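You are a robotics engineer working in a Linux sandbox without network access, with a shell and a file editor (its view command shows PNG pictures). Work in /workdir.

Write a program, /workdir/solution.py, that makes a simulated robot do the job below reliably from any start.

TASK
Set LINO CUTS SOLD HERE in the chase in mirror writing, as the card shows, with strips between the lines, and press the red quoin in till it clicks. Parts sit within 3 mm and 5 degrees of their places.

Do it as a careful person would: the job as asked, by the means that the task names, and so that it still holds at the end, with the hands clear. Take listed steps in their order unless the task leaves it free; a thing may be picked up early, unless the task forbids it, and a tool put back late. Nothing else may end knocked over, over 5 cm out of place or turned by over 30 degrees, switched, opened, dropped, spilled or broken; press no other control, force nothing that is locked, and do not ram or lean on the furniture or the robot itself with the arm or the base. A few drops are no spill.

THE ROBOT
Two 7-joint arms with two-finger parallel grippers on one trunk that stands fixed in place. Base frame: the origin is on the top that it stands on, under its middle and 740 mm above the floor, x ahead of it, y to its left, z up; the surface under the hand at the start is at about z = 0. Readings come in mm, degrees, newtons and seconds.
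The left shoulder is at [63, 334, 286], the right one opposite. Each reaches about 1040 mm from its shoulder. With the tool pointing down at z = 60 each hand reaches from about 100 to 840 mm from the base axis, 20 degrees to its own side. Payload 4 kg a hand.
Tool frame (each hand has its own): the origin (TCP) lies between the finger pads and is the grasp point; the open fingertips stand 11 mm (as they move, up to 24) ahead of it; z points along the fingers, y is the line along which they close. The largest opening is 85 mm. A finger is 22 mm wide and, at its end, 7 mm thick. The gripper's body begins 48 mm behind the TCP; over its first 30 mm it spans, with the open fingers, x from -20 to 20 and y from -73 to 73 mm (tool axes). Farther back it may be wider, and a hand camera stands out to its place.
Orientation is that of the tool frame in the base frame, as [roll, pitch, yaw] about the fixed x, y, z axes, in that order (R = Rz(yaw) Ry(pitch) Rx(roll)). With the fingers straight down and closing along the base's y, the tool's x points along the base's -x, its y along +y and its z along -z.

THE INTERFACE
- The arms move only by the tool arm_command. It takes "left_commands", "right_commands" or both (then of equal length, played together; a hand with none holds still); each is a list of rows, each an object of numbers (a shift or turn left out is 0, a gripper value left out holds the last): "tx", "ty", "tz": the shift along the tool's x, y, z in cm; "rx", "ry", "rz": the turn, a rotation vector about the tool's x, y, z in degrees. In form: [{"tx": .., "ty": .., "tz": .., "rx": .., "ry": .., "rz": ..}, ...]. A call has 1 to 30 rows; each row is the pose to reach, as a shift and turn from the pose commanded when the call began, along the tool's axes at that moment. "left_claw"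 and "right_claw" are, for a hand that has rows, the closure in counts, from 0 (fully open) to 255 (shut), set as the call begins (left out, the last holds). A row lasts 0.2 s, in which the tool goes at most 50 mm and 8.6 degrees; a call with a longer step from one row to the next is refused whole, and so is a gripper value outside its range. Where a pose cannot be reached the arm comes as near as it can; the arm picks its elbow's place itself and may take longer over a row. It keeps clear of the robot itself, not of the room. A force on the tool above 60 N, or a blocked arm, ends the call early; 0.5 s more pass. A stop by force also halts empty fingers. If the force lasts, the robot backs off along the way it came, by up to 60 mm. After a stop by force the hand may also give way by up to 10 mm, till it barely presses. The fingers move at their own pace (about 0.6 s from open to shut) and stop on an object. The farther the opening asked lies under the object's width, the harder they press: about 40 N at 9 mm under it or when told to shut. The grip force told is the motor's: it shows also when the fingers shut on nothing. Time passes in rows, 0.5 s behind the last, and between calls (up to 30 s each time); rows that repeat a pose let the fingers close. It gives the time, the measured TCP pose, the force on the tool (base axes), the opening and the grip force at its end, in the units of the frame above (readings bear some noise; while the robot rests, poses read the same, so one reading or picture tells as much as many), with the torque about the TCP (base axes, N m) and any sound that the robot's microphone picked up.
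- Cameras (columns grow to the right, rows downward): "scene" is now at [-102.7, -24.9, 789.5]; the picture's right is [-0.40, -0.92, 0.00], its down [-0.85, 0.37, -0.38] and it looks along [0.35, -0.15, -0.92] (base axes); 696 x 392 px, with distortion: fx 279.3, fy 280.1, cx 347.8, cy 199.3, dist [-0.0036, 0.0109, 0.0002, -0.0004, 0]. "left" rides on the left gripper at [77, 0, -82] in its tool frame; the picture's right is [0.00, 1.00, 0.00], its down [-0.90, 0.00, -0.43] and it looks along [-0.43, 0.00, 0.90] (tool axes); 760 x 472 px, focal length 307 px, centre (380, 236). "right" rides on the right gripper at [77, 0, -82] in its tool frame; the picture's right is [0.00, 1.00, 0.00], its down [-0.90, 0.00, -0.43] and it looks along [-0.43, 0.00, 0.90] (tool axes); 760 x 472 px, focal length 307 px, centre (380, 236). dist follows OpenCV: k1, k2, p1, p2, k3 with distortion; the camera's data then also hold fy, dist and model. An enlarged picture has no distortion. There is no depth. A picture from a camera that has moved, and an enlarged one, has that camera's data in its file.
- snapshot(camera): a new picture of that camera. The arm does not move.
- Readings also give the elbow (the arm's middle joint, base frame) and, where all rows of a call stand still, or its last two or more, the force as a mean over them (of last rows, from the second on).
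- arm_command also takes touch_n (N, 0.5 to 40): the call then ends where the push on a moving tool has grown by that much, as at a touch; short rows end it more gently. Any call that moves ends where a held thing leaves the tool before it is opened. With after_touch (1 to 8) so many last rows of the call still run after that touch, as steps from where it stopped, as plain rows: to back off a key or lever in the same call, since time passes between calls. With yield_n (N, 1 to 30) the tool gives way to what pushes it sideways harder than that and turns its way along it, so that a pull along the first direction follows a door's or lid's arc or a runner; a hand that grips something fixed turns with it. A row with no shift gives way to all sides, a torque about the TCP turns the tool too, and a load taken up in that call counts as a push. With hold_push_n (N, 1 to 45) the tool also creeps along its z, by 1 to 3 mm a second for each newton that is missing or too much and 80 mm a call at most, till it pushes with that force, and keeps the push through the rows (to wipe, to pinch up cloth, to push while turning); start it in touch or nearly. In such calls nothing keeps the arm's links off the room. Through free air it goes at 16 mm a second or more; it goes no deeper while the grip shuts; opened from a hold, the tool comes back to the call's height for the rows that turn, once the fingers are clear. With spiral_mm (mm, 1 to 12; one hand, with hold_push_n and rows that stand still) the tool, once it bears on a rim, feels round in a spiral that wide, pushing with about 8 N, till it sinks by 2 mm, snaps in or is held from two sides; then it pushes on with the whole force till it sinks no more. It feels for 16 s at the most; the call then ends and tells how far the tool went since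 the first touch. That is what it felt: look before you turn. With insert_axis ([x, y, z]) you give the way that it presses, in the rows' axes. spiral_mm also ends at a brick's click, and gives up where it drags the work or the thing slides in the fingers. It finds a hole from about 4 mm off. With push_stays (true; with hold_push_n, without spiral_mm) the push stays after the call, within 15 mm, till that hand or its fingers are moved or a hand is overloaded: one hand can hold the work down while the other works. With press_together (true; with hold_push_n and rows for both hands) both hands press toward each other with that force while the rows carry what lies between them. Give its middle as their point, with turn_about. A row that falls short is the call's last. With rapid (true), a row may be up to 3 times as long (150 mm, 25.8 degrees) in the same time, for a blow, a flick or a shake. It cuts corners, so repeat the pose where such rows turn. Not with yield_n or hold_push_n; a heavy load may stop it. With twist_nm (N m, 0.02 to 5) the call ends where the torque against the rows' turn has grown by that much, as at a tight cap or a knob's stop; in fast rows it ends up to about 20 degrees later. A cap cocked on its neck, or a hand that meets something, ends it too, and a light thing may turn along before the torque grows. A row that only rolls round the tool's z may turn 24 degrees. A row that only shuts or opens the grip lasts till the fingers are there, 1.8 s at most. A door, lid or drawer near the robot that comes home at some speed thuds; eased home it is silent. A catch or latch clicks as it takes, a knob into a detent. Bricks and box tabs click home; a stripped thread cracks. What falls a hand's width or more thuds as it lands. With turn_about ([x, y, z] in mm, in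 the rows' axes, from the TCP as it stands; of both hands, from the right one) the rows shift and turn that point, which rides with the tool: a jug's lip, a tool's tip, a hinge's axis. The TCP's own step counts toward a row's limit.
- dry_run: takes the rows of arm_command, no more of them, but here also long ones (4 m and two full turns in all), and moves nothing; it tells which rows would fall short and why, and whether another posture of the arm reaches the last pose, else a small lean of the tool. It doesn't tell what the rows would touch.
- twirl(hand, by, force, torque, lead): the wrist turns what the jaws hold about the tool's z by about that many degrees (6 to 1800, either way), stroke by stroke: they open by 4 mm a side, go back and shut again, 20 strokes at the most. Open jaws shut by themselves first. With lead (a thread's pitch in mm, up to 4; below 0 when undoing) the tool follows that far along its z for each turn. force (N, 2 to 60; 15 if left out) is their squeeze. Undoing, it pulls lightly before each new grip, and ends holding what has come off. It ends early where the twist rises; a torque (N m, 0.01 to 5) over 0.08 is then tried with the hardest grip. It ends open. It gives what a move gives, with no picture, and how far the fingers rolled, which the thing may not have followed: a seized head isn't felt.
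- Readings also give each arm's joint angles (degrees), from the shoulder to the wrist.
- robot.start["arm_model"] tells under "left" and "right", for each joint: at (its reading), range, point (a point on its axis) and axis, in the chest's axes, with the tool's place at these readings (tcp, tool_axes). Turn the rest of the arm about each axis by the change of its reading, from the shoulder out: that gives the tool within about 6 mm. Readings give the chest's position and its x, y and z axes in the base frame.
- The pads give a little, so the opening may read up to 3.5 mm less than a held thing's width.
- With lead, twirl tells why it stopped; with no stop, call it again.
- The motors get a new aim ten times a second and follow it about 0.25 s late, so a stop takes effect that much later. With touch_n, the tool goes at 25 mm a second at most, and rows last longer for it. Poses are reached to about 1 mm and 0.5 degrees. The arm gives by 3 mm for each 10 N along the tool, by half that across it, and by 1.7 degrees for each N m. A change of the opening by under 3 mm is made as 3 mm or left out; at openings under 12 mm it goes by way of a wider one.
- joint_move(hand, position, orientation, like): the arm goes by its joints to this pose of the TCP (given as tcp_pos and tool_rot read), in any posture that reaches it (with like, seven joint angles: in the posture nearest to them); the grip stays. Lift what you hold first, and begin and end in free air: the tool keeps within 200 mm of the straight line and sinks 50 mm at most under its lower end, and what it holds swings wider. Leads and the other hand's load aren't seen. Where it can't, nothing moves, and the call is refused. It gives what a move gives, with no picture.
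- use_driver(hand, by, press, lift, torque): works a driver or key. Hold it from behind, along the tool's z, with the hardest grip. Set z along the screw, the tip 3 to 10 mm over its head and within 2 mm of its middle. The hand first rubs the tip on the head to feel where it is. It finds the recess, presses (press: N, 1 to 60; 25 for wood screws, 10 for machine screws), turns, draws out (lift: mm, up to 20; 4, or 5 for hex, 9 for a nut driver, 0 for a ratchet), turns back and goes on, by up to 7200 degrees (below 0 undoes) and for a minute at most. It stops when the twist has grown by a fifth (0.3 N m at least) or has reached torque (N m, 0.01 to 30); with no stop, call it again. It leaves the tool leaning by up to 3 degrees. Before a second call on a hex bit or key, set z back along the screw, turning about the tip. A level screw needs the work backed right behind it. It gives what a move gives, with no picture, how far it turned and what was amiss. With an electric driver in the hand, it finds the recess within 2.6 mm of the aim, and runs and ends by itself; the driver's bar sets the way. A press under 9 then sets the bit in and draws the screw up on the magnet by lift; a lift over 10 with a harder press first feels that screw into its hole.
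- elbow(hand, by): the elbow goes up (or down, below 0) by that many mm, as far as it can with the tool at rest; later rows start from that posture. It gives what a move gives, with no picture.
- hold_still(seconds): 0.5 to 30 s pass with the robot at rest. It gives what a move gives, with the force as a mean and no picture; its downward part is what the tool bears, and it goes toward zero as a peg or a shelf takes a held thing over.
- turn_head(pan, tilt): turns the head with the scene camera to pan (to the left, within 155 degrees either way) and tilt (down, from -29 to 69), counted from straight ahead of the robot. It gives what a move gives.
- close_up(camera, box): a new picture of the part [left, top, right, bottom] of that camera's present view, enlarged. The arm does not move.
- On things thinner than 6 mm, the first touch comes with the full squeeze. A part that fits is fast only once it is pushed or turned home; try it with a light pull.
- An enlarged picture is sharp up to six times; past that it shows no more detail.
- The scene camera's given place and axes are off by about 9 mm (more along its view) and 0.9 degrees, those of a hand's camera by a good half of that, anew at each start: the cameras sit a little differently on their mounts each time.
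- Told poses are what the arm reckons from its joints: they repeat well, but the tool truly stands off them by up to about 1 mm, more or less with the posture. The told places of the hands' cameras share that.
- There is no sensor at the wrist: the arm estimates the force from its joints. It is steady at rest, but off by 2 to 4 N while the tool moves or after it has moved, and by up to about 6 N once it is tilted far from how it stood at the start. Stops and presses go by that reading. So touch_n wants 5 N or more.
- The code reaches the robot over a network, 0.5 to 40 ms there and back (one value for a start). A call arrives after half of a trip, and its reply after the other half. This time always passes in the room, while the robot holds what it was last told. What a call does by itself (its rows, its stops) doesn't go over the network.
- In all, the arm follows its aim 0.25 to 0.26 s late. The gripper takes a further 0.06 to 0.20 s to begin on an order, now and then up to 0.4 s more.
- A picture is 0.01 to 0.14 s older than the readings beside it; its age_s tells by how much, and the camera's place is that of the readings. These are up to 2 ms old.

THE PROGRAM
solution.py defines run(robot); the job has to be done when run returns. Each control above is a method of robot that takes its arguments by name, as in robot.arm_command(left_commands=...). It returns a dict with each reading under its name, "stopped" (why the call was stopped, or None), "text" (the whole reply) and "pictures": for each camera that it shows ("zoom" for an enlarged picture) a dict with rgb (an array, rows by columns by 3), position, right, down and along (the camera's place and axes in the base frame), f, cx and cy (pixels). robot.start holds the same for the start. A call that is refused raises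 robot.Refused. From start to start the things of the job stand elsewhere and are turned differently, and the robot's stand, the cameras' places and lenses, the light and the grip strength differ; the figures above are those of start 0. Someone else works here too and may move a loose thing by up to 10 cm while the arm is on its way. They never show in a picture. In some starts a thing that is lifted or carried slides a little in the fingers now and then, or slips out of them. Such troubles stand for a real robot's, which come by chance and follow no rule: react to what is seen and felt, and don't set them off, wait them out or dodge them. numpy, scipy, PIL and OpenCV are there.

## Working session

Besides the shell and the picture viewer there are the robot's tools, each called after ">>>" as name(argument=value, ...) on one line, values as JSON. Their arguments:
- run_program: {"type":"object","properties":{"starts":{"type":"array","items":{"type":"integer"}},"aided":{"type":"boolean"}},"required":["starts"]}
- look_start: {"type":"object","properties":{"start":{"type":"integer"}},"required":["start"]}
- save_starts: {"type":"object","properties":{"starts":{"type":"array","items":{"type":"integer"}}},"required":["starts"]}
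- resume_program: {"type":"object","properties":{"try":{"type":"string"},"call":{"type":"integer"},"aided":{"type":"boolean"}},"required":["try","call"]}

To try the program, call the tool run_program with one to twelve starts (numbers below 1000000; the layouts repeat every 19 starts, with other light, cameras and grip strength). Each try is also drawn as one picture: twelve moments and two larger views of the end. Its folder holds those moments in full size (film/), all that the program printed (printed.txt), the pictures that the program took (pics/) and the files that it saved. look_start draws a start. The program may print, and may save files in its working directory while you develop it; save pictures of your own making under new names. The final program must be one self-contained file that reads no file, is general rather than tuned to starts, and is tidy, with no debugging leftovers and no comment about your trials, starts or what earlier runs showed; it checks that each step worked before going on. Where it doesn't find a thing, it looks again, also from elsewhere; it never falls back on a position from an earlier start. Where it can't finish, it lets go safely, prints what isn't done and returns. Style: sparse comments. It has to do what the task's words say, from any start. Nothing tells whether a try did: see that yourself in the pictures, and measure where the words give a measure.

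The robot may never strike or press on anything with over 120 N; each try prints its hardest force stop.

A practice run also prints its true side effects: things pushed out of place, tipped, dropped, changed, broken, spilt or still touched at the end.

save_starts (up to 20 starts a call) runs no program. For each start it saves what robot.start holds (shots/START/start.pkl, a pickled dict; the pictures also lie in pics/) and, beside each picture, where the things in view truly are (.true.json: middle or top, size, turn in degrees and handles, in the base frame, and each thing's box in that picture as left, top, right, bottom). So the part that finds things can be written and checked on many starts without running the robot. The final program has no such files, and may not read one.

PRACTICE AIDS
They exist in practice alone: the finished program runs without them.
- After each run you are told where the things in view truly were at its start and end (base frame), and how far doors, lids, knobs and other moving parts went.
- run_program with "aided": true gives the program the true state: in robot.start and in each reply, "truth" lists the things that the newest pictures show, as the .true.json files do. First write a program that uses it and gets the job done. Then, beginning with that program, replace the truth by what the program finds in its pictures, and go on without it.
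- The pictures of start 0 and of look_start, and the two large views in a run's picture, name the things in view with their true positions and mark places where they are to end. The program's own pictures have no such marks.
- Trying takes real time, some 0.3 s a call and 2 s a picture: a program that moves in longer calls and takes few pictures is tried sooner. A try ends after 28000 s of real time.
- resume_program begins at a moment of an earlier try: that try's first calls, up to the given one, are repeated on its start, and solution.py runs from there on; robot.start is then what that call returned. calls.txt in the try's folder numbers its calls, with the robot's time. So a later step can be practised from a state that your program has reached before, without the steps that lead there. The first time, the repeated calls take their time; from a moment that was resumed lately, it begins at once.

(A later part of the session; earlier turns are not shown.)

View /workdir/pics/a.png

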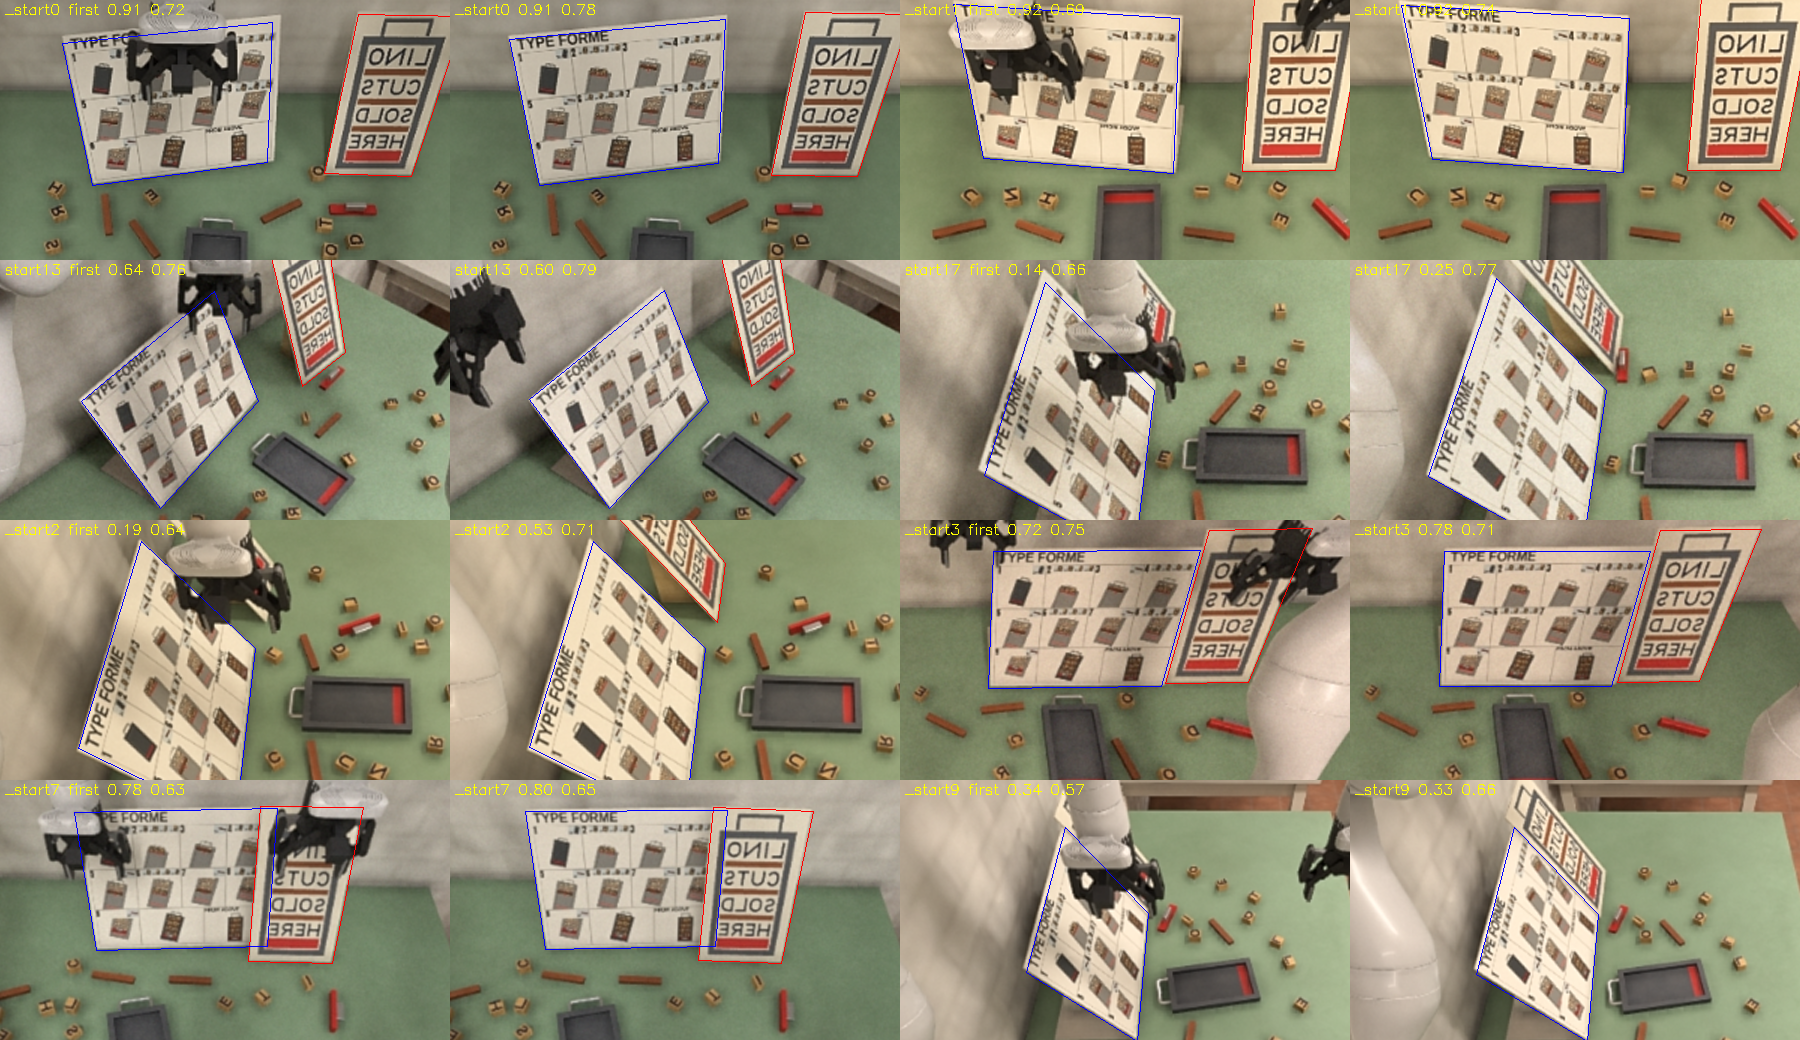

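```bash
cd /workdir; ls; wc -l dev/src/*.py; cat dev/src/a_model.py dev/src/b_vision.py
```

```text
dev
pics
runs
shots
solution.py
start0
  279 dev/src/a_model.py
  408 dev/src/b_vision.py
  128 dev/src/c_room.py
  261 dev/src/d_arm.py
  128 dev/src/e_plan.py
  512 dev/src/f_job.py
 1716 total
"""Sets LINO CUTS SOLD HERE in the chase, strips between the lines, and presses the quoin in.

Lengths are in mm and angles in degrees; poses are 4x4 matrices. A part's frame lies in the
middle of its underside, with y toward the top of its letter. The chase's y points to its handle.
"""
import re
from collections import Counter
from contextlib import suppress
from functools import lru_cache
from itertools import groupby, product

import cv2
import numpy as np
from scipy.ndimage import gaussian_filter1d, maximum_filter
from scipy.optimize import least_squares
from scipy.spatial.transform import Rotation

LINES = ("LINO", "CUTS", "SOLD", "HERE")
WIDTH = dict(C=25, D=26, E=23, H=28, I=16, L=24, N=32, O=28, R=26, S=22, T=25, U=28)
BODY, FACE, STROKE = 20.0, 23.0, 4.4
SIZE = {letter: (width, 30, BODY) for letter, width in WIDTH.items()}
SIZE.update(strip=(100, 16, 12), quoin=(100, 22, 12))
KNOB, CHAMFER = (44, 12, 30), 2.0
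SYMMETRIC = ("H", "I", "N", "O", "S", "strip", "quoin")
OUTER, INNER, RIM, BED = (64.4, 109.6), (50.7, 96.0), 18.0, 6.0
MARK, HANDLE = -74.2, 142.0
BOARDS, LEAN = dict(card=(200, 328), sheet=(416, 298)), 30.0
SHELF_DEPTH, SHELF_HEIGHT = 150.0, 750.0
DOWN = np.diag([-1.0, 1.0, -1.0, 1.0])


class Trouble(Exception):
    """A step did not work, but may when it is tried again."""


class Blocked(Trouble):
    """An arm does not get to where it is sent."""


class Lost(Exception):
    """The job cannot go on."""


# ---------------------------------------------------------------- geometry

def frame(x=0.0, y=0.0, z=0.0, yaw=0.0, pitch=0.0, roll=0.0):
    pose = np.eye(4)
    pose[:3, :3] = Rotation.from_euler("xyz", [roll, pitch, yaw], degrees=True).as_matrix()
    pose[:3, 3] = x, y, z
    return pose


def twist(vector):
    pose = frame(*vector[:3])
    pose[:3, :3] = Rotation.from_rotvec(vector[3:], degrees=True).as_matrix()
    return pose


def untwist(pose):
    return np.r_[pose[:3, 3], Rotation.from_matrix(pose[:3, :3]).as_rotvec(degrees=True)]


def relative(base, pose):
    return np.linalg.inv(base) @ pose


def apply(pose, points):
    return np.asarray(points, float) @ pose[:3, :3].T + pose[:3, 3]


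def yaw_of(pose):
    return np.degrees(np.arctan2(pose[1, 0], pose[0, 0]))


def apart(a, b):
    return np.linalg.norm(a[:2, 3] - b[:2, 3])


def wrap(angle):
    return (angle + 180) % 360 - 180


def unit(vectors):
    return vectors / np.maximum(np.linalg.norm(vectors, axis=-1, keepdims=True), 1e-9)


def ramp(value, low, high):
    return np.clip((value - low) / (high - low), 0, 1)


def box_distance(points, low, high):
    outside = np.maximum(np.asarray(low) - points, points - np.asarray(high))
    return np.linalg.norm(np.maximum(outside, 0), axis=-1) + np.minimum(outside.max(-1), 0)


def corners(size):
    return np.array(list(product((-0.5, 0.5), (-0.5, 0.5), (0, 1)))) * size


def slant(pose):
    """How far the pose's z axis is from upright."""
    return np.degrees(np.arccos(np.clip(pose[2, 2], -1, 1)))


def fingertip(gap):
    """How far the fingertips stand ahead of the TCP at this opening."""
    return np.sqrt(57.15 ** 2 - (gap / 2 - 4.9) ** 2) - 32.4


# ---------------------------------------------------------------- shapes of the parts

def arc(x, y, rx, ry, start, end):
    angles = np.radians(np.linspace(start, end, 13))
    return list(zip(x + rx * np.cos(angles), y + ry * np.sin(angles)))


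def strokes(letter):
    """Middle lines of a letter as it is seen on its block, that is mirrored."""
    a, h, top = WIDTH[letter] / 2 - 4.7, 10.3, 12.5
    side = a + STROKE / 2
    stem, left = [(a, -top), (a, top)], [(-a, -top), (-a, top)]
    hook = [(-6.75, 6.7)] + arc(0, 5.15, a, 5.15, 135, -90)
    bow = [(-8.4, 5.6)] + arc(0, 2.5, a, a, 130, 0)
    return {
        "C": [bow + [(x, -y) for x, y in bow[::-1]]],
        "D": [stem, [(a, h)] + arc(0, 2, a, a, 90, 180) + arc(0, -2, a, a, 180, 270) + [(a, -h)]],
        "E": [stem, [(a, h), (-side, h)], [(a, 0), (-6.3, 0)], [(a, -h), (-side, -h)]],
        "H": [stem, left, [(-a, 0), (a, 0)]],
        "I": [[(0, -top), (0, top)]],
        "L": [stem, [(a, -h), (-side, -h)]],
        "N": [stem, left, [(-a, -10.5), (a, 10.5)]],
        "O": [arc(0, 1, a, a, 0, 180) + arc(0, -1, a, a, 180, 360) + [(a, 1)]],
        "R": [stem, [(a, h)] + arc(-2.3, 4.7, 5.6, 5.6, 90, 270) + [(a, -0.9)], [(0, -0.9), (-8.8, -11.3)]],
        "S": [hook + [(-x, -y) for x, y in hook[-2::-1]]],
        "T": [[(-side, h), (side, h)], [(0, h), (0, -top)]],
        "U": [[(-a, top)] + arc(0, -1, a, a, 180, 360) + [(a, top)]],
    }[letter]


@lru_cache(None)
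def glyph(letter):
    """The letter as a picture of 0.1 mm a pixel; rows run along y and the middle is at 200."""
    picture = np.zeros((401, 401), np.uint8)
    y, x = (np.mgrid[:401, :401] - 200) / 10
    for line in strokes(letter):
        line = np.array(line)
        for start, end in zip(line, line[1:]):
            u, v = unit(end - start)
            along = (x - start[0]) * u + (y - start[1]) * v
            across = (x - start[0]) * v - (y - start[1]) * u
            picture[(along >= 0) & (along <= np.linalg.norm(end - start)) & (abs(across) <= STROKE / 2)] = 1
        for joint in line[1:-1]:
            picture[np.hypot(x - joint[0], y - joint[1]) <= STROKE / 2] = 1
    return picture.astype(np.float32)


def colour_of(kind):
    return "wood" if kind in WIDTH else kind


def height_of(kind):
    return FACE if kind in WIDTH else KNOB[2] if kind == "quoin" else SIZE[kind][2]


def stance(kind, pitch=0, roll=0):
    """The pose of a part that is turned so and lies on the origin."""
    turn = frame(pitch=pitch, roll=roll)
    points = apply(turn, corners((*SIZE[kind][:2], height_of(kind))))
    return frame(*-points.mean(0)[:2], -points[:, 2].min()) @ turn


def stances(kind):
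    """All the ways in which a part can lie."""
    turns = [(0, 0), (0, 90)] + [(90, 0), (0, 180)] * (kind in WIDTH) + [(0, -90), (-90, 0)] * (kind not in SYMMETRIC)
    return [stance(kind, *turn) for turn in turns]


class Part:
    def __init__(self, kind, pose):
        self.kind, self.pose = kind, pose

    def middle(self):
        return apply(self.pose, (0, 0, SIZE[self.kind][2] / 2))

    def turns_needed(self):
        return round(slant(self.pose) / 90)

    def stands_on_table(self):
        return not self.turns_needed() and self.pose[2, 3] < 1

    def solids(self):
        return [SIZE[self.kind], KNOB] if self.kind == "quoin" else [(*SIZE[self.kind][:2], height_of(self.kind))]

    def distance(self, point):
        local = apply(np.linalg.inv(self.pose), point)
        return min(box_distance(local, corners(size)[0], corners(size)[-1]) for size in self.solids())


def sample(picture, pixels):
    maps = np.asarray(pixels, np.float32).reshape(-1, pixels.shape[-2], 2)
    values = cv2.remap(picture, maps, None, cv2.INTER_LINEAR, borderMode=cv2.BORDER_REPLICATE)
    return values.reshape(pixels.shape[:-1] + picture.shape[2:])


# Mixes of red, green and blue that rise across an edge, going outward.
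INTO_WOOD, OFF_WOOD, OFF_RED = (1, -0.2, -0.8), (-1, 0.8, 0.2), (-1, 1.2, 0)
INTO_GREEN, LIGHTER, DARKER = (-0.5, 1, -0.5), (0.33, 0.33, 0.33), (-0.33, -0.33, -0.33)


def edge(points, normals, near, far, mix):
    """Rows of x, y, the normal, the edge's height on a side facing the camera or away, and the mix."""
    return np.c_[points, normals, np.tile([near, far, *mix], (len(points), 1))]


def rectangle(half_x, half_y, step):
    points, normals = [], []
    for sign in (-1, 1):
        for x in np.linspace(1.5 - half_x, half_x - 1.5, max(8, int(2 * half_x / step))):
            points.append((x, sign * half_y)), normals.append((0, sign))
        for y in np.linspace(1.5 - half_y, half_y - 1.5, max(8, int(2 * half_y / step))):
            points.append((sign * half_x, y)), normals.append((sign, 0))
    return np.array(points), np.array(normals, float)


@lru_cache(None)
def letter_edges(letter):
    soft = cv2.GaussianBlur(glyph(letter), (0, 0), 3)
    contours = cv2.findContours((soft > 0.5).astype(np.uint8), cv2.RETR_LIST, cv2.CHAIN_APPROX_NONE)[0]
    pixels = np.vstack([contour[::8, 0] for contour in contours])
    column, row = pixels.T
    slope = np.stack([part[row, column] for part in np.gradient(soft)[::-1]], axis=1)
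    steep = np.linalg.norm(slope, axis=1)
    points = (pixels - unit(slope) * ((soft[row, column] - 0.5) / steep)[:, None] - 200) / 10
    return edge(points, -unit(slope), BODY, FACE, INTO_WOOD)[steep > 0.93 * np.median(steep)]


@lru_cache(None)
def part_edges(kind):
    x, y, z = SIZE[kind]
    if kind in WIDTH:
        return np.vstack([letter_edges(kind), edge(*rectangle(x / 2, y / 2, 1.5), 0, z, OFF_WOOD)])
    points, normals = rectangle(x / 2, y / 2, 1.5)
    keep = (abs(points[:, 0]) > 30) | (kind == "strip")
    return edge(points[keep], normals[keep], CHAMFER * (kind == "quoin"), z, OFF_RED)


def chase_edges(filled_to=INNER[1]):
    """The top edges of the rim; its foot is lost in shadow."""
    points, normals = rectangle(*OUTER, 2.5)
    free = (normals[:, 1] < 1) | (abs(points[:, 0]) > 40)
    points, normals = points[free], normals[free]
    outer = [edge(points, normals, RIM, np.nan, DARKER), edge(points, normals, np.nan, RIM, INTO_GREEN)]
    points, normals = rectangle(*INNER, 2.5)
    free = (points[:, 1] < filled_to - 25) | (filled_to >= INNER[1])
    return np.vstack(outer + [edge(points[free], normals[free], np.nan, RIM, LIGHTER)])


def on_board(across, up):
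    """The points of a grid on a leaning board, in the frame of the middle of its foot."""
    across, up = np.reshape(np.meshgrid(across, up), (2, -1))
    return np.c_[across, up * np.sin(np.radians(LEAN)), 3 + up * np.cos(np.radians(LEAN))]


def board_corners(name, pose):
    width, height = BOARDS[name]
    return apply(pose, on_board((-width / 2, width / 2), (0, height)))


def board_marks(name):
    """What a board should show: a colour, 1 for its presence or -1 for its absence, and where."""
    half, sides = BOARDS[name][0] / 2, np.array([[-1], [1]])
    across, up, bar = np.linspace(9 - half, half - 9, 12), np.linspace(10, 170, 6), np.linspace(-58, 58, 6)
    marks = [("paper", 1, on_board(across, (3, 8))), ("table", 1, on_board(across, (-4, -10)) * (1, 2, 0)),
             ("paper", 1, on_board(sides * (half - 3, half - 8), up)),
             ("paper", -1, on_board(sides * (half + 3, half + 9), up))]
    if name == "sheet":
        return marks + [("paper", 1, on_board(across, up[1::2]))]
    return marks + [("quoin", 1, on_board(bar, (37, 53))), ("strip", 1, on_board(bar, (108, 165, 223))),
                    ("paper", -1, on_board(sides * 72, up + 10))]


# ---------------------------------------------------------------- vision

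def white_balance(rgb):
    """Gains that bring the green table to a standard colour; None if too little of it shows."""
    pixels = cv2.blur(rgb, (3, 3))[::3, ::3].reshape(-1, 3).astype(np.float32)
    red, green, blue = pixels.T
    table = (green > 1.05 * red) & (green > 1.06 * blue) & (green > 30)
    if table.mean() < 0.08:
        return None
    return (np.array([135, 160, 128]) / np.median(pixels[table], axis=0)).astype(np.float32)


def colours(rgb):
    """Soft masks of the colours that matter."""
    red, green, blue = np.moveaxis(rgb + 4, -1, 0)
    a, b = np.log(red / green), np.log(blue / green)
    table = np.minimum(ramp(-a, 0.05, 0.11), ramp(-b, 0.06, 0.14))
    warm, hue = ramp(a - b, 0.22, 0.4) * (1 - table), (green - blue) / np.maximum(red - blue, 1)
    grey, yellow, crimson = 1 - table - warm, ramp(hue, 0.42, 0.5), ramp(-hue, -0.24, -0.16)
    return dict(table=table, wood=warm * yellow, strip=warm * (1 - yellow - crimson), quoin=warm * crimson, grey=grey,
                dark=grey * ramp(-green, -175, -145), paper=grey * ramp(green, 105, 145), bright=(red - 0.6 * blue) / 160)


class View:
    """A picture with its camera, corrected by `fix` in the camera's own axes."""

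    def __init__(self, picture, fix, gains, boards):
        self.rgb, self.boards = picture["rgb"].astype(np.float32) * gains, boards
        self.told = frame(*picture["position"])
        self.told[:3, :3] = np.column_stack([picture[axis] for axis in ("right", "down", "along")])
        self.pose = self.told @ twist(fix)
        self.focal = np.array([picture["f"], picture.get("fy", picture["f"])])
        self.centre = np.array([picture["cx"], picture["cy"]]) - 0.5
        self.radial = picture.get("dist", (0, 0))[:2]
        self.clear = np.zeros(self.rgb.shape[:2], np.float32)
        self.clear[2:-2, 2:-2] = 1

    def project(self, points, pose=None):
        pose = self.pose if pose is None else pose
        local = (points - pose[:3, 3]) @ pose[:3, :3]
        flat = local[..., :2] / np.maximum(local[..., 2:], 1)
        squared = np.minimum((flat ** 2).sum(-1, keepdims=True), 3)
        flat = flat * (1 + self.radial[0] * squared + self.radial[1] * squared ** 2)
        return np.clip(flat * self.focal + self.centre, -9000, 9000)

    def hide_fingers(self, tool, gap):
        tip = fingertip(gap)
        profile = [(11, 0, tip), (11, 8, tip), (9, 16, tip - 12), (12, 0, tip - 38), (9, 22, tip - 36)]
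        links = [(18, 12 - gap / 2, -55), (14, 38 - gap / 12, -55), (16, 0, tip - 40), (14, 26, tip - 36)]
        for side, shape in product((-1, 1), (profile, links)):
            points = apply(tool, [(s * x, side * (gap / 2 + y), z) for x, y, z in shape for s in (-1, 1)])
            cv2.fillConvexPoly(self.clear, cv2.convexHull(self.project(points).astype(np.int32)), 0)

    def shows(self, points):
        return sample(self.clear, self.project(np.atleast_2d(points))) > 0.99

    def off_boards(self, points):
        """Whether the lines of sight through these points miss the boards, on which the parts are pictured."""
        free = np.ones(points.shape[:-1], bool)
        for name, pose in self.boards.items():
            inverse = np.linalg.inv(pose @ frame(z=3, roll=-LEAN))
            eye, local = apply(inverse, self.pose[:3, 3]), apply(inverse, points)
            length = eye[1] / (eye[1] - local[..., 1] + 1e-9)
            across, up = (eye[axis] + length * (local[..., axis] - eye[axis]) for axis in (0, 2))
            free &= (length < 0) | (abs(across) > BOARDS[name][0] / 2 + 3) | (up < 0) | (up > BOARDS[name][1])
        return free

    def share(self, colour, points):
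        """How much of a colour these points show; none if most of them are hidden."""
        seen = self.shows(points)
        return colours(sample(self.rgb, self.project(points)))[colour][seen].mean() if seen.mean() > 0.3 else 0.0

    def grain(self, point):
        """Millimetres to a pixel at this point."""
        return max((point - self.pose[:3, 3]) @ self.pose[:3, 2], 1) / self.focal[0]
< truncated lines 371-424 >
..._stack([(misfit(change + 0.01 * axis) - errors) / 0.01 for axis in np.eye(6)])
                weights = 0.1 / noise ** 2 / (1 + (errors / spread) ** 2) ** 2
                stiffness = 1 / np.maximum(freedom, 1e-5) ** 2
                normal = jacobian.T @ (weights[:, None] * jacobian) + np.diag(stiffness)
                change = change - np.linalg.solve(normal, jacobian.T @ (weights * errors) + stiffness * change)
        agree = (abs(misfit(change)) < max(0.9, 0.45 / grain)).sum()
        return pose @ twist(change), agree / max(visible.sum(), 0.4 * len(visible))


def stencil(kind, x, y):
    """What the colour masks should show over a thing: (mask's name, values, where they count)."""
    def within(half_x, half_y):
        return np.minimum(ramp(half_x - abs(x), -1, 1), ramp(half_y - abs(y), -1, 1))

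    if kind == "chase":
        around, whole = within(OUTER[0] + 20, OUTER[1] + 20), within(*OUTER)
        return [("table", 1 - whole, around), ("dark", whole, around - within(*INNER)),
                ("quoin", within(*INNER) * (y < MARK), whole)]
    half_x, half_y = SIZE[kind][0] / 2, SIZE[kind][1] / 2
    if kind in WIDTH:
        ink = sample(cv2.GaussianBlur(glyph(kind), (0, 0), 8), np.dstack([x, y]) * 10 + 200)
        return [("bright", 1 - ink, within(half_x - 0.5, half_y - 0.5)), ("grey", ink, np.hypot(x, y) < 20)]
    return [(kind, within(half_x + 2, half_y + 2), within(half_x + 14, half_y + 14))]


@lru_cache(None)
def templates(kinds, cells, step):
    x, y = np.meshgrid(*[np.arange(-cells, cells + 1) * step] * 2)
    labels = [(kind, yaw) for kind in kinds for yaw in range(0, 180 if kind in SYMMETRIC else 360, 5)]
    layers = {}
    for kind, yaw in labels:
        c, s = np.cos(np.radians(yaw)), np.sin(np.radians(yaw))
        for name, values, weight in stencil(kind, c * x + s * y, c * y - s * x):
            weight = weight.ravel() / weight.sum()
            values = values.ravel() - values.ravel() @ weight
            layers.setdefault(name, []).append((weight * values / np.sqrt(weight @ values ** 2), weight))
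    return labels, {name: np.array(pairs, np.float32).transpose(1, 2, 0).copy() for name, pairs in layers.items()}


def match(view, kinds, centre, half, slack, step):
    """The kind and pose that correlate best with the picture near `centre`, and how well."""
    cells, shifts = round(half / step), round(slack / step)
    labels, layers = templates(kinds, cells, step)
    masks, score = view.from_above(centre, cells + shifts, step), 0
    for name, (values, weight) in layers.items():
        windows = np.lib.stride_tricks.sliding_window_view(masks[name], (2 * cells + 1,) * 2)
        windows = windows.reshape((2 * shifts + 1) ** 2, -1).astype(np.float32)
        variance = windows ** 2 @ weight - (windows @ weight) ** 2
        score = score + windows @ values / np.sqrt(variance + 2e-3) / len(layers)
    place, best = np.unravel_index(score.argmax(), score.shape)
    row, column = divmod(place, 2 * shifts + 1)
    kind, yaw = labels[best]
    return kind, frame(centre[0] + (column - shifts) * step, centre[1] + (row - shifts) * step, 0, yaw), score.max()


def on_chase(chase, points):
    return (abs(apply(np.linalg.inv(chase), points)[..., :2]) < OUTER).all(-1)


def spots(view, window, chase):
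    """Places amid the table's green, or on the chase, that have the colour of a block, a strip or the quoin."""
    low, high = window
    masks = view.from_above(np.r_[(low + high) / 2, 12], np.ceil((high - low) / 6).astype(int), 3.0, with_boards=False)
    table = cv2.blur(masks["table"], (31, 31)) / np.maximum(cv2.blur(masks["seen"], (31, 31)), 0.2)
    table[on_chase(chase, masks["points"])] = 1
    found = []
    for name, least, spacing in (("wood", 0.2, 11), ("strip", 0.25, 21), ("quoin", 0.25, 21)):
        density = cv2.GaussianBlur(masks[name], (0, 0), 3)
        peaks = (density == maximum_filter(density, spacing)) & (density > least) & (table > 0.25)
        found += [(name, point) for point in masks["points"][peaks]]
    return found


def identify(view, name, point):
    """The part that stands upright on the table at a spot, or None."""
    if name == "wood":
        kind, pose, score = match(view, tuple(WIDTH), np.r_[point[:2], 21.5], 21, 13.5, 1.5)
        likely, reaches = score > 0.55, (2.5, 1.5, 1)
    elif name == "strip":
        kind, pose, score = match(view, (name,), np.r_[point[:2], 7], 66, 48, 3.0)
        likely, reaches = score > 0.55, (7, 4, 2, 1.2)
    else:
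        _, share, pose, kind = best_lying(view, [name], point, (0,))
        likely, reaches = share > 0.35 and slant(pose) < 45, (4, 2, 1.2)
    if not likely:
        return None
    fits = [view.fit(part_edges(kind), pose @ frame(yaw=yaw), reaches) for yaw in (range(0, 180, 30) if kind == "O" else [0])]
    pose, share = max(fits, key=lambda fit: fit[1])
    x, y, z = SIZE[kind]
    whole = view.shows(apply(pose, [(i * x / 2, j * y / 3, z) for i, j in product((-1, 1), repeat=2)]))
    if share < 0.55 or whole.sum() < 3:
        return None
    return Part(kind, pose)


def silhouette(kind, pose, eye, centre, cells, step):
    """A part as it shows on the level plane through `centre`: its body as 1, its letter or knob as 2."""
    def pixels(points):
        rays = apply(pose, points) - eye
        flat = eye + rays * (centre[2] - eye[2]) / rays[:, 2:]
        return np.round(16 * ((flat - centre)[:, :2] / step + cells)).astype(np.int32)

    picture = np.zeros((2 * cells + 1,) * 2, np.uint8)
    body = cv2.convexHull(pixels(corners(SIZE[kind])))
    cv2.fillConvexPoly(picture, body, 1, shift=4)
    if kind == "quoin":
        cv2.fillConvexPoly(picture, cv2.convexHull(pixels(np.maximum(corners(KNOB), (-99, -99, SIZE[kind][2])))), 2, shift=4)
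    if kind in WIDTH:
        lines = [pixels(np.c_[line, [(BODY + FACE) / 2] * len(line)]) for line in strokes(kind)]
        cv2.polylines(picture, lines, False, 2, round(3 / step), shift=4)
    if apply(np.linalg.inv(pose), eye)[2] < SIZE[kind][2]:
        cv2.fillConvexPoly(picture, body, 1, shift=4)
    return picture


def cover(view, kind, poses, slack, step):
    """Of these poses, shifted by up to `slack`, the one that explains most of the colours: that area, its share, the pose."""
    centre = Part(kind, poses[0]).middle()
    cells, shifts = round((36 if kind in WIDTH else 70) / step), round(slack / step)
    masks = view.from_above(centre, cells + shifts, step, with_boards=False)
    evidence = [(2 * masks[name] - masks["seen"]).astype(np.float32) for name in (colour_of(kind), "grey")]
    results = []
    for pose in poses:
        picture = silhouette(kind, pose, view.pose[:3, 3], centre, cells, step)
        score = sum(cv2.matchTemplate(layer, np.float32(picture == value), cv2.TM_CCORR) for value, layer in enumerate(evidence, 1))
        row, column = np.array(np.unravel_index(score.argmax(), score.shape)) - shifts
        results.append((score.max() * step ** 2, score.max() / max(np.count_nonzero(picture), 1), frame(column * step, row * step) @ pose))
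    return max(results, key=lambda result: result[0])


def cover_near(view, part, slack):
    pivot = frame(*part.middle())
    return cover(view, part.kind, [pivot @ frame(yaw=yaw) @ relative(pivot, part.pose) for yaw in range(-12, 13, 2)], slack, 1.0)


def best_lying(view, kinds, point, floors):
    """Like cover, over these kinds in every stance and on every floor; the kind is told last."""
    results, eye = [], view.pose[:3, 3]
    for kind, floor in product(kinds, floors):
        place = point + (eye - point) * (floor + 12 - point[2]) / (eye[2] - point[2])
        for lying in stances(kind):
            poses = [frame(*place[:2], floor, yaw) @ lying for yaw in range(0, 360, 10)]
            rough = cover(view, kind, poses, 16 if kind in WIDTH else 48, 2.0)[2]
            results.append((*cover_near(view, Part(kind, rough), 4), kind))
    return max(results, key=lambda result: result[0])


def find_again(view, part, floors):
    """Brings a part's pose up to date; whether the view shows it near where it was."""
    if not part.stands_on_table():
        same, other = cover_near(view, part, 14), best_lying(view, [part.kind], part.middle(), floors)
        _, share, pose = other[:3] if other[0] > 1.04 * same[0] else same
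        part.pose = pose if share > 0.4 else part.pose
        return share > 0.4
    seen = identify(view, colour_of(part.kind), part.pose[:3, 3])
    if seen is None:
        pose, share = view.fit(part_edges(part.kind), part.pose, (2.5, 1.5, 1))
        seen = Part(part.kind if share > 0.7 else None, pose)
    if seen.kind == part.kind:
        turned = part.kind in SYMMETRIC and abs(yaw_of(relative(part.pose, seen.pose))) > 90
        part.pose = seen.pose @ frame(yaw=180 * turned)
    return seen.kind == part.kind


def sits_at(view, kind, place):
    """Whether the view shows such a part seated at this place in the chase."""
    def band(colour, half, y, z):
        return view.share(colour, apply(place, [(x, y, z) for x in np.linspace(-half, half, 41)])) > 0.6

    if kind == "strip":
        return band("strip", 40, 0, 12) and any(band("grey", 40, -10.5, z) for z in (0, 12))
    if kind == "quoin":
        # Its place is marked in red, so it is known by its bright knob.
        return all(band("paper", 18, y, KNOB[2]) for y in (-2.5, 2.5))
    fits = [view.fit(letter_edges(kind), place @ frame(y=-back), (3, 2, 1.2), (5, 5, 0, 0, 0, 3)) for back in (0, 4)]
    pose, share = max(fits, key=lambda fit: fit[1])
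    x, y, _, _, _, yaw = abs(untwist(relative(place, pose)))
    return share > 0.5 and x < 2.6 and y < 2.4 and yaw < (8 if kind in "COS" else 4.5)


def find_chase(view, near=None, filled_to=INNER[1]):
    """The chase's pose, sought near a place or else at every red spot; None if it does not show."""
    if near is None:
        masks = view.from_above(np.array([450.0, 0, 6]), (130, 170), 5.0)
        density = cv2.GaussianBlur(masks["quoin"], (0, 0), 3) * cv2.blur(masks["dark"], (15, 15))
        places = masks["points"][(density == maximum_filter(density, 25)) & (density > 0.04)]
    else:
        places = [near[:3, 3]]
    matches = [match(view, ("chase",), np.r_[place[:2], 12], 150, 126, 6.0) for place in places]
    _, pose, score = max(matches, key=lambda found: found[2], default=(None, None, 0))
    if score < 0.5:
        return None
    pose, share = view.fit(chase_edges(filled_to), pose, (9, 5, 3, 1.5))
    return pose if share > 0.45 else None


def find_boards(view):
    """Poses of the two leaning boards, sought where paper meets table; the known ones stand for those not seen."""
    masks = colours(cv2.GaussianBlur(view.rgb, (0, 0), 0.8))
    evidence = {colour: np.float32(2 * mask - 1) * view.clear for colour, mask in masks.items()}
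    above = view.from_above(np.array([500.0, 0, 3]), (160, 200), 5.0)
    foot = (cv2.blur(above["paper"], (9, 9)) > 0.15) & (cv2.blur(above["table"], (9, 9)) > 0.15)
    places = above["points"][::2, ::2][foot[::2, ::2]] * [1, 1, 0]
    boards = dict(view.boards)
    for name in BOARDS if len(places) else ():
        def score(origins, yaw):
            turn = frame(yaw=yaw)
            return np.mean([sign * sample(evidence[colour], view.project(origins[:, None] + apply(turn, points))).mean(1)
                            for colour, sign, points in board_marks(name)], axis=0)

        origins, yaws = places, np.arange(0, 360, 4)
        for _ in range(2):
            scores = np.array([score(origins, yaw) for yaw in yaws])
            i, j = np.unravel_index(scores.argmax(), scores.shape)
            pose = frame(*origins[j], yaws[i])
            origins = origins[j] + [(x, y, 0) for x, y in product(range(-14, 15, 2), repeat=2)]
            yaws = yaws[i] + np.arange(-5, 5.1, 0.5)
        SCORES[name] = scores.max()
        if scores.max() > 0.5:
            boards[name] = pose
        for layer in evidence.values() if name in boards else ():
            cv2.fillConvexPoly(layer, cv2.convexHull(view.project(board_corners(name, boards[name])).astype(np.int32)), 0)
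    return boards


def table_map(view):
    """Where the table's bare top shows, and the points of that map."""
    masks = view.from_above(np.array([400.0, 0, 0]), (200, 240), 5.0)
    bare = cv2.morphologyEx((masks["table"] > 0.4).astype(np.uint8), cv2.MORPH_OPEN, np.ones((5, 5), np.uint8))
    count, labels, stats, _ = cv2.connectedComponentsWithStats(bare)
    large = [label for label in range(1, count) if stats[label, cv2.CC_STAT_AREA] > 800]
    return np.isin(labels, large).astype(np.uint8), masks["points"]


def table_outline(view):
    bare, points = table_map(view)
    return cv2.approxPolyDP(cv2.convexHull(points[bare > 0][:, :2].astype(np.float32)), 7, True)[:, 0]


def find_wall(view, boards):
    """The wall stands at the table's edge behind the boards; its frame's y points into it."""
    outline = table_outline(view)
    sides = np.roll(outline, -1, axis=0) - outline
    beyond = outline + sides / 2 + 25 * unit(sides)[:, ::-1] * [1, -1]
    lengths = np.linalg.norm(sides, axis=1) * view.shows(np.c_[beyond, np.zeros(len(beyond))])
    yaws = yaw_of(next(iter(boards.values()))) + np.arange(-35, 35, 0.5)
    off = wrap(4 * (np.degrees(np.arctan2(sides[:, 1], sides[:, 0])) - yaws[:, None])) / 4
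    turn = frame(yaw=yaws[(np.exp(-(off / 2.5) ** 2) @ lengths).argmax()])
    tops = [board_corners(name, pose)[:, :2] for name, pose in boards.items()]
    return turn @ frame(y=(np.vstack([outline] + tops) @ turn[:2, 1]).max())


def calibrate(views, seen, known=None):
    """The camera's correction, the chase's pose and the misfit, from views and the chase as each shows it."""
    edges, chase = chase_edges(), seen[0] if known is None else known
    unknown, spread = np.zeros(9), np.r_[[4] * 3, [0.7] * 3, [50 if known is None else 1e-3] * 3]

    def chase_at(values):
        return chase @ frame(values[6], values[7], 0, values[8])

    poses = [view.fit(edges, pose, (4, 3, 1.5), (50, 50, 5, 1, 1, 30))[0] for view, pose in zip(views, seen)]
    for reach in (2, 2, 1.2):
        found = [view.edge_points(edges, pose, reach)[:3] for view, pose in zip(views, poses)]

        def misfit(values):
            errors = [((view.project(apply(chase_at(values), model), view.told @ twist(values[:6])) - pixels)
                       * across).sum(1) * view.grain(chase[:3, 3]) for view, (model, pixels, across) in zip(views, found)]
            return np.concatenate(errors)

        def cost(values):
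            errors = misfit(values)
            return np.r_[errors / np.sqrt(1 + abs(errors) / 0.3), values / spread]

        unknown = least_squares(cost, unknown, x_scale=spread).x
        for view in views:
            view.pose = view.told @ twist(unknown[:6])
        poses = [view.fit(edges, chase_at(unknown), (3, 1.5))[0] for view in views]
    return unknown[:6], chase_at(unknown), np.percentile(abs(misfit(unknown)), 75)
```

```bash
cd /workdir; cat dev/src/c_room.py
```

```text
# ---------------------------------------------------------------- reach and room

SHOULDER = dict(left=np.array([60, 330, 285.8]), right=np.array([60, -330, 285.8]))
UPPER, FORE, WRIST, LIMITS = 420.8, 314.4, 309.5, 8
CAMERA, GAZE = np.array([77.0, 0, -82]), np.array([-0.31, 0, 0.95])


def state_of(pose):
    """Place, yaw and lean of a tool pose: the numbers in which ways are planned."""
    lean = unit(np.cross([0, 0, -1], pose[:3, 2])) * np.degrees(np.arccos(np.clip(-pose[2, 2], -1, 1)))
    return np.r_[pose[:3, 3], yaw_of(twist(np.r_[0, 0, 0, -lean]) @ pose @ DOWN), lean[:2]]


def poses_of(states):
    poses = np.tile(np.eye(4), (len(states), 1, 1))
    lean = Rotation.from_rotvec(states[:, [4, 5, 3]] * [1, 1, 0], degrees=True)
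    poses[:, :3, :3] = (lean * Rotation.from_rotvec(states[:, 3:4] * [0, 0, 1], degrees=True)).as_matrix()
    poses[:, :3, 3] = states[:, :3]
    return poses @ DOWN


def between(start, end, step, turn=7.5):
    """Tool poses from one state to another, gentle at both ends."""
    change = end - start
    count = max(np.linalg.norm(change[:3]) / step, (abs(change[3]) + np.linalg.norm(change[4:])) / turn)
    ticks = np.arange(int(np.ceil(count + 1)))
    shares = np.cumsum(np.minimum(1, np.minimum(ticks + 1, ticks[::-1] + 1) / 2))
    return poses_of(start + change * (shares / shares[-1])[:, None])


def posture(side, poses):
    """With the elbow up: the elbow's places, the arm's bearings, the last joint, and how far each limit is."""
    reach = poses[:, :3, 3] - WRIST * poses[:, :3, 2] - SHOULDER[side]
    length = np.linalg.norm(reach, axis=1)
    bearing = np.arctan2(reach[:, 1], reach[:, 0])
    lift = np.arccos(reach[:, 2] / length) - np.arccos(
        np.clip((UPPER ** 2 + length ** 2 - FORE ** 2) / (2 * UPPER * length), -1, 1))
    bend = np.arccos(np.clip((length ** 2 - UPPER ** 2 - FORE ** 2) / (2 * UPPER * FORE), -1, 1))
    elbow = SHOULDER[side] + UPPER * Rotation.from_euler("ZY", np.c_[bearing, lift]).apply([0, 0, 1])
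    forearm = Rotation.from_euler("ZY", np.c_[bearing, lift + bend]).as_matrix()
    wrist = forearm.transpose(0, 2, 1) @ poses[:, :3, :3] * [-1, -1, 1]
    roll, pitch, last, bearing = np.degrees([np.arctan2(wrist[:, 1, 2], wrist[:, 0, 2]), np.arccos(wrist[:, 2, 2].clip(-1, 1)),
                                             np.arctan2(wrist[:, 2, 1], -wrist[:, 2, 0]), bearing])
    angles = np.c_[pitch - 10, 110 - pitch, 110 - abs(roll), 165 - abs(last), 150 - abs(bearing)]
    return elbow, bearing, last, np.c_[length - 251, 727 - length, np.hypot(*reach.T[:2]) - 200, 3 * angles]


def hand_shape(gap):
    """The hand as balls in the tool's frame: rows of x, y, z and radius."""
    half, tip = gap / 2, fingertip(gap)
    finger = [(x, half + y, tip - z, 0) for x in (-11, 0, 11) for y, z in ((0, 0), (7, 0), (14, 13), (14, 25))]
    one_side = np.array(finger + [(0, half + 12, tip - 42, 17), (0, 30 + half / 2, -48, 24), (85, 42, -95, 24)])
    middle = [(85, 0, -95, 24), (50, 0, -125, 35), (0, 0, -68, 32)] + [(0, 0, -z, 47) for z in range(115, 320, 48)]
    return np.vstack([one_side, one_side * [1, -1, 1, 1], middle])


def arm_shape(side, poses, elbows, hand):
    """Middles and radii of the balls that make up the arm at each pose."""
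    wrists = poses[:, :3, 3] - WRIST * poses[:, :3, 2]
    links = [elbows + share * (end - elbows) for end, shares in ((wrists, (0, 0.25, 0.5, 0.75)), (SHOULDER[side], (0.2, 0.4, 0.6)))
             for share in shares]
    middles = hand[:, :3] @ poses[:, :3, :3].transpose(0, 2, 1) + poses[:, None, :3, 3]
    return np.concatenate([middles, np.stack(links, axis=1)], axis=1), np.r_[hand[:, 3], [58] * len(links)]


def box(pose, low, high, margin):
    return np.linalg.inv(pose), low, high, margin


class Room:
    """What is known of the things on and around the table."""

    def __init__(self):
        self.chase = self.wall = self.outline = None
        self.boards, self.loose, self.done, self.doubt, self.locked = {}, [], [], 35.0, False

    def listen(self, reply):
        """A snap tells that the quoin has gone home, a pop that it has come loose again."""
        for sound in re.findall("snap|click|pop", str(reply.get("heard"))):
            self.locked = sound != "pop"

    def set_parts(self):
        return [Part(slot.kind, self.chase @ slot.pose) for slot in self.done]

    def parts(self):
        return self.loose + self.set_parts()

    def off_wall(self, point):
        return -relative(self.wall, frame(*point))[1, 3]

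    def floors(self, point):
        """Heights on which a part may lie at this point."""
        return (BED, RIM, BED + FACE) if on_chase(self.chase, point) else (0,)

    def filled_to(self):
        return min([slot.y - SIZE[slot.kind][1] / 2 for slot in self.done], default=INNER[1])

    def boxes(self, beside=None):
        """Obstacles, leaving out the part or the chase that the hand is to work at."""
        found = [box(frame(), (-120, -40, 0), (50, 40, 900), 15)]
        found += [box(frame(*place[:2]), (-42, -42, 0), (42, 42, 330), 18) for place in SHOULDER.values()]
        # Higher up the wall gets more room, as the elbow's way is not known closely; then comes the shelf.
        found += [box(self.wall, (-3000, -depth, height), (3000, 1000, 3000), 12)
                  for depth, height in ((self.doubt, -1000), (65, 480), (SHELF_DEPTH, SHELF_HEIGHT))]
        for name, pose in self.boards.items():
            width, height = BOARDS[name]
            found += [box(pose @ frame(roll=-LEAN), (-width / 2, 0, 0), (width / 2, 130, height + 5), self.doubt)]
        parts = [part for part in self.loose if part is not beside]
        if beside is not self.chase:
            parts += self.set_parts()
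            found += [box(self.chase, (-OUTER[0], -OUTER[1], 0), (*OUTER, BED), 1.5),
                      box(self.chase, (-38, OUTER[1], 0), (38, HANDLE, RIM), 2.5)]
            for pose in (self.chase, self.chase @ frame(yaw=180)):
                found += [box(pose, (INNER[0], -OUTER[1], 0), (*OUTER, RIM), 2),
                          box(pose, (-OUTER[0], INNER[1], 0), (*OUTER, RIM), 2)]
        return found + [box(part.pose, *corners(size)[[0, -1]], 2.5) for part in parts for size in part.solids()]


def clearances(side, poses, hand, obstacles):
    """For each pose, how far it keeps from each limit of the arm and each obstacle; below 0 is too near."""
    poses = np.asarray(poses)
    elbows, _, _, limits = posture(side, poses)
    middles, radii = arm_shape(side, poses, elbows, hand)
    gaps = [(box_distance(apply(inverse, middles), low, high) - radii).min(1) - margin
            for inverse, low, high, margin in obstacles]
    return np.c_[limits, np.array(gaps).T, (middles[..., 2] - 1.2 * radii).min(1) - 1]
```

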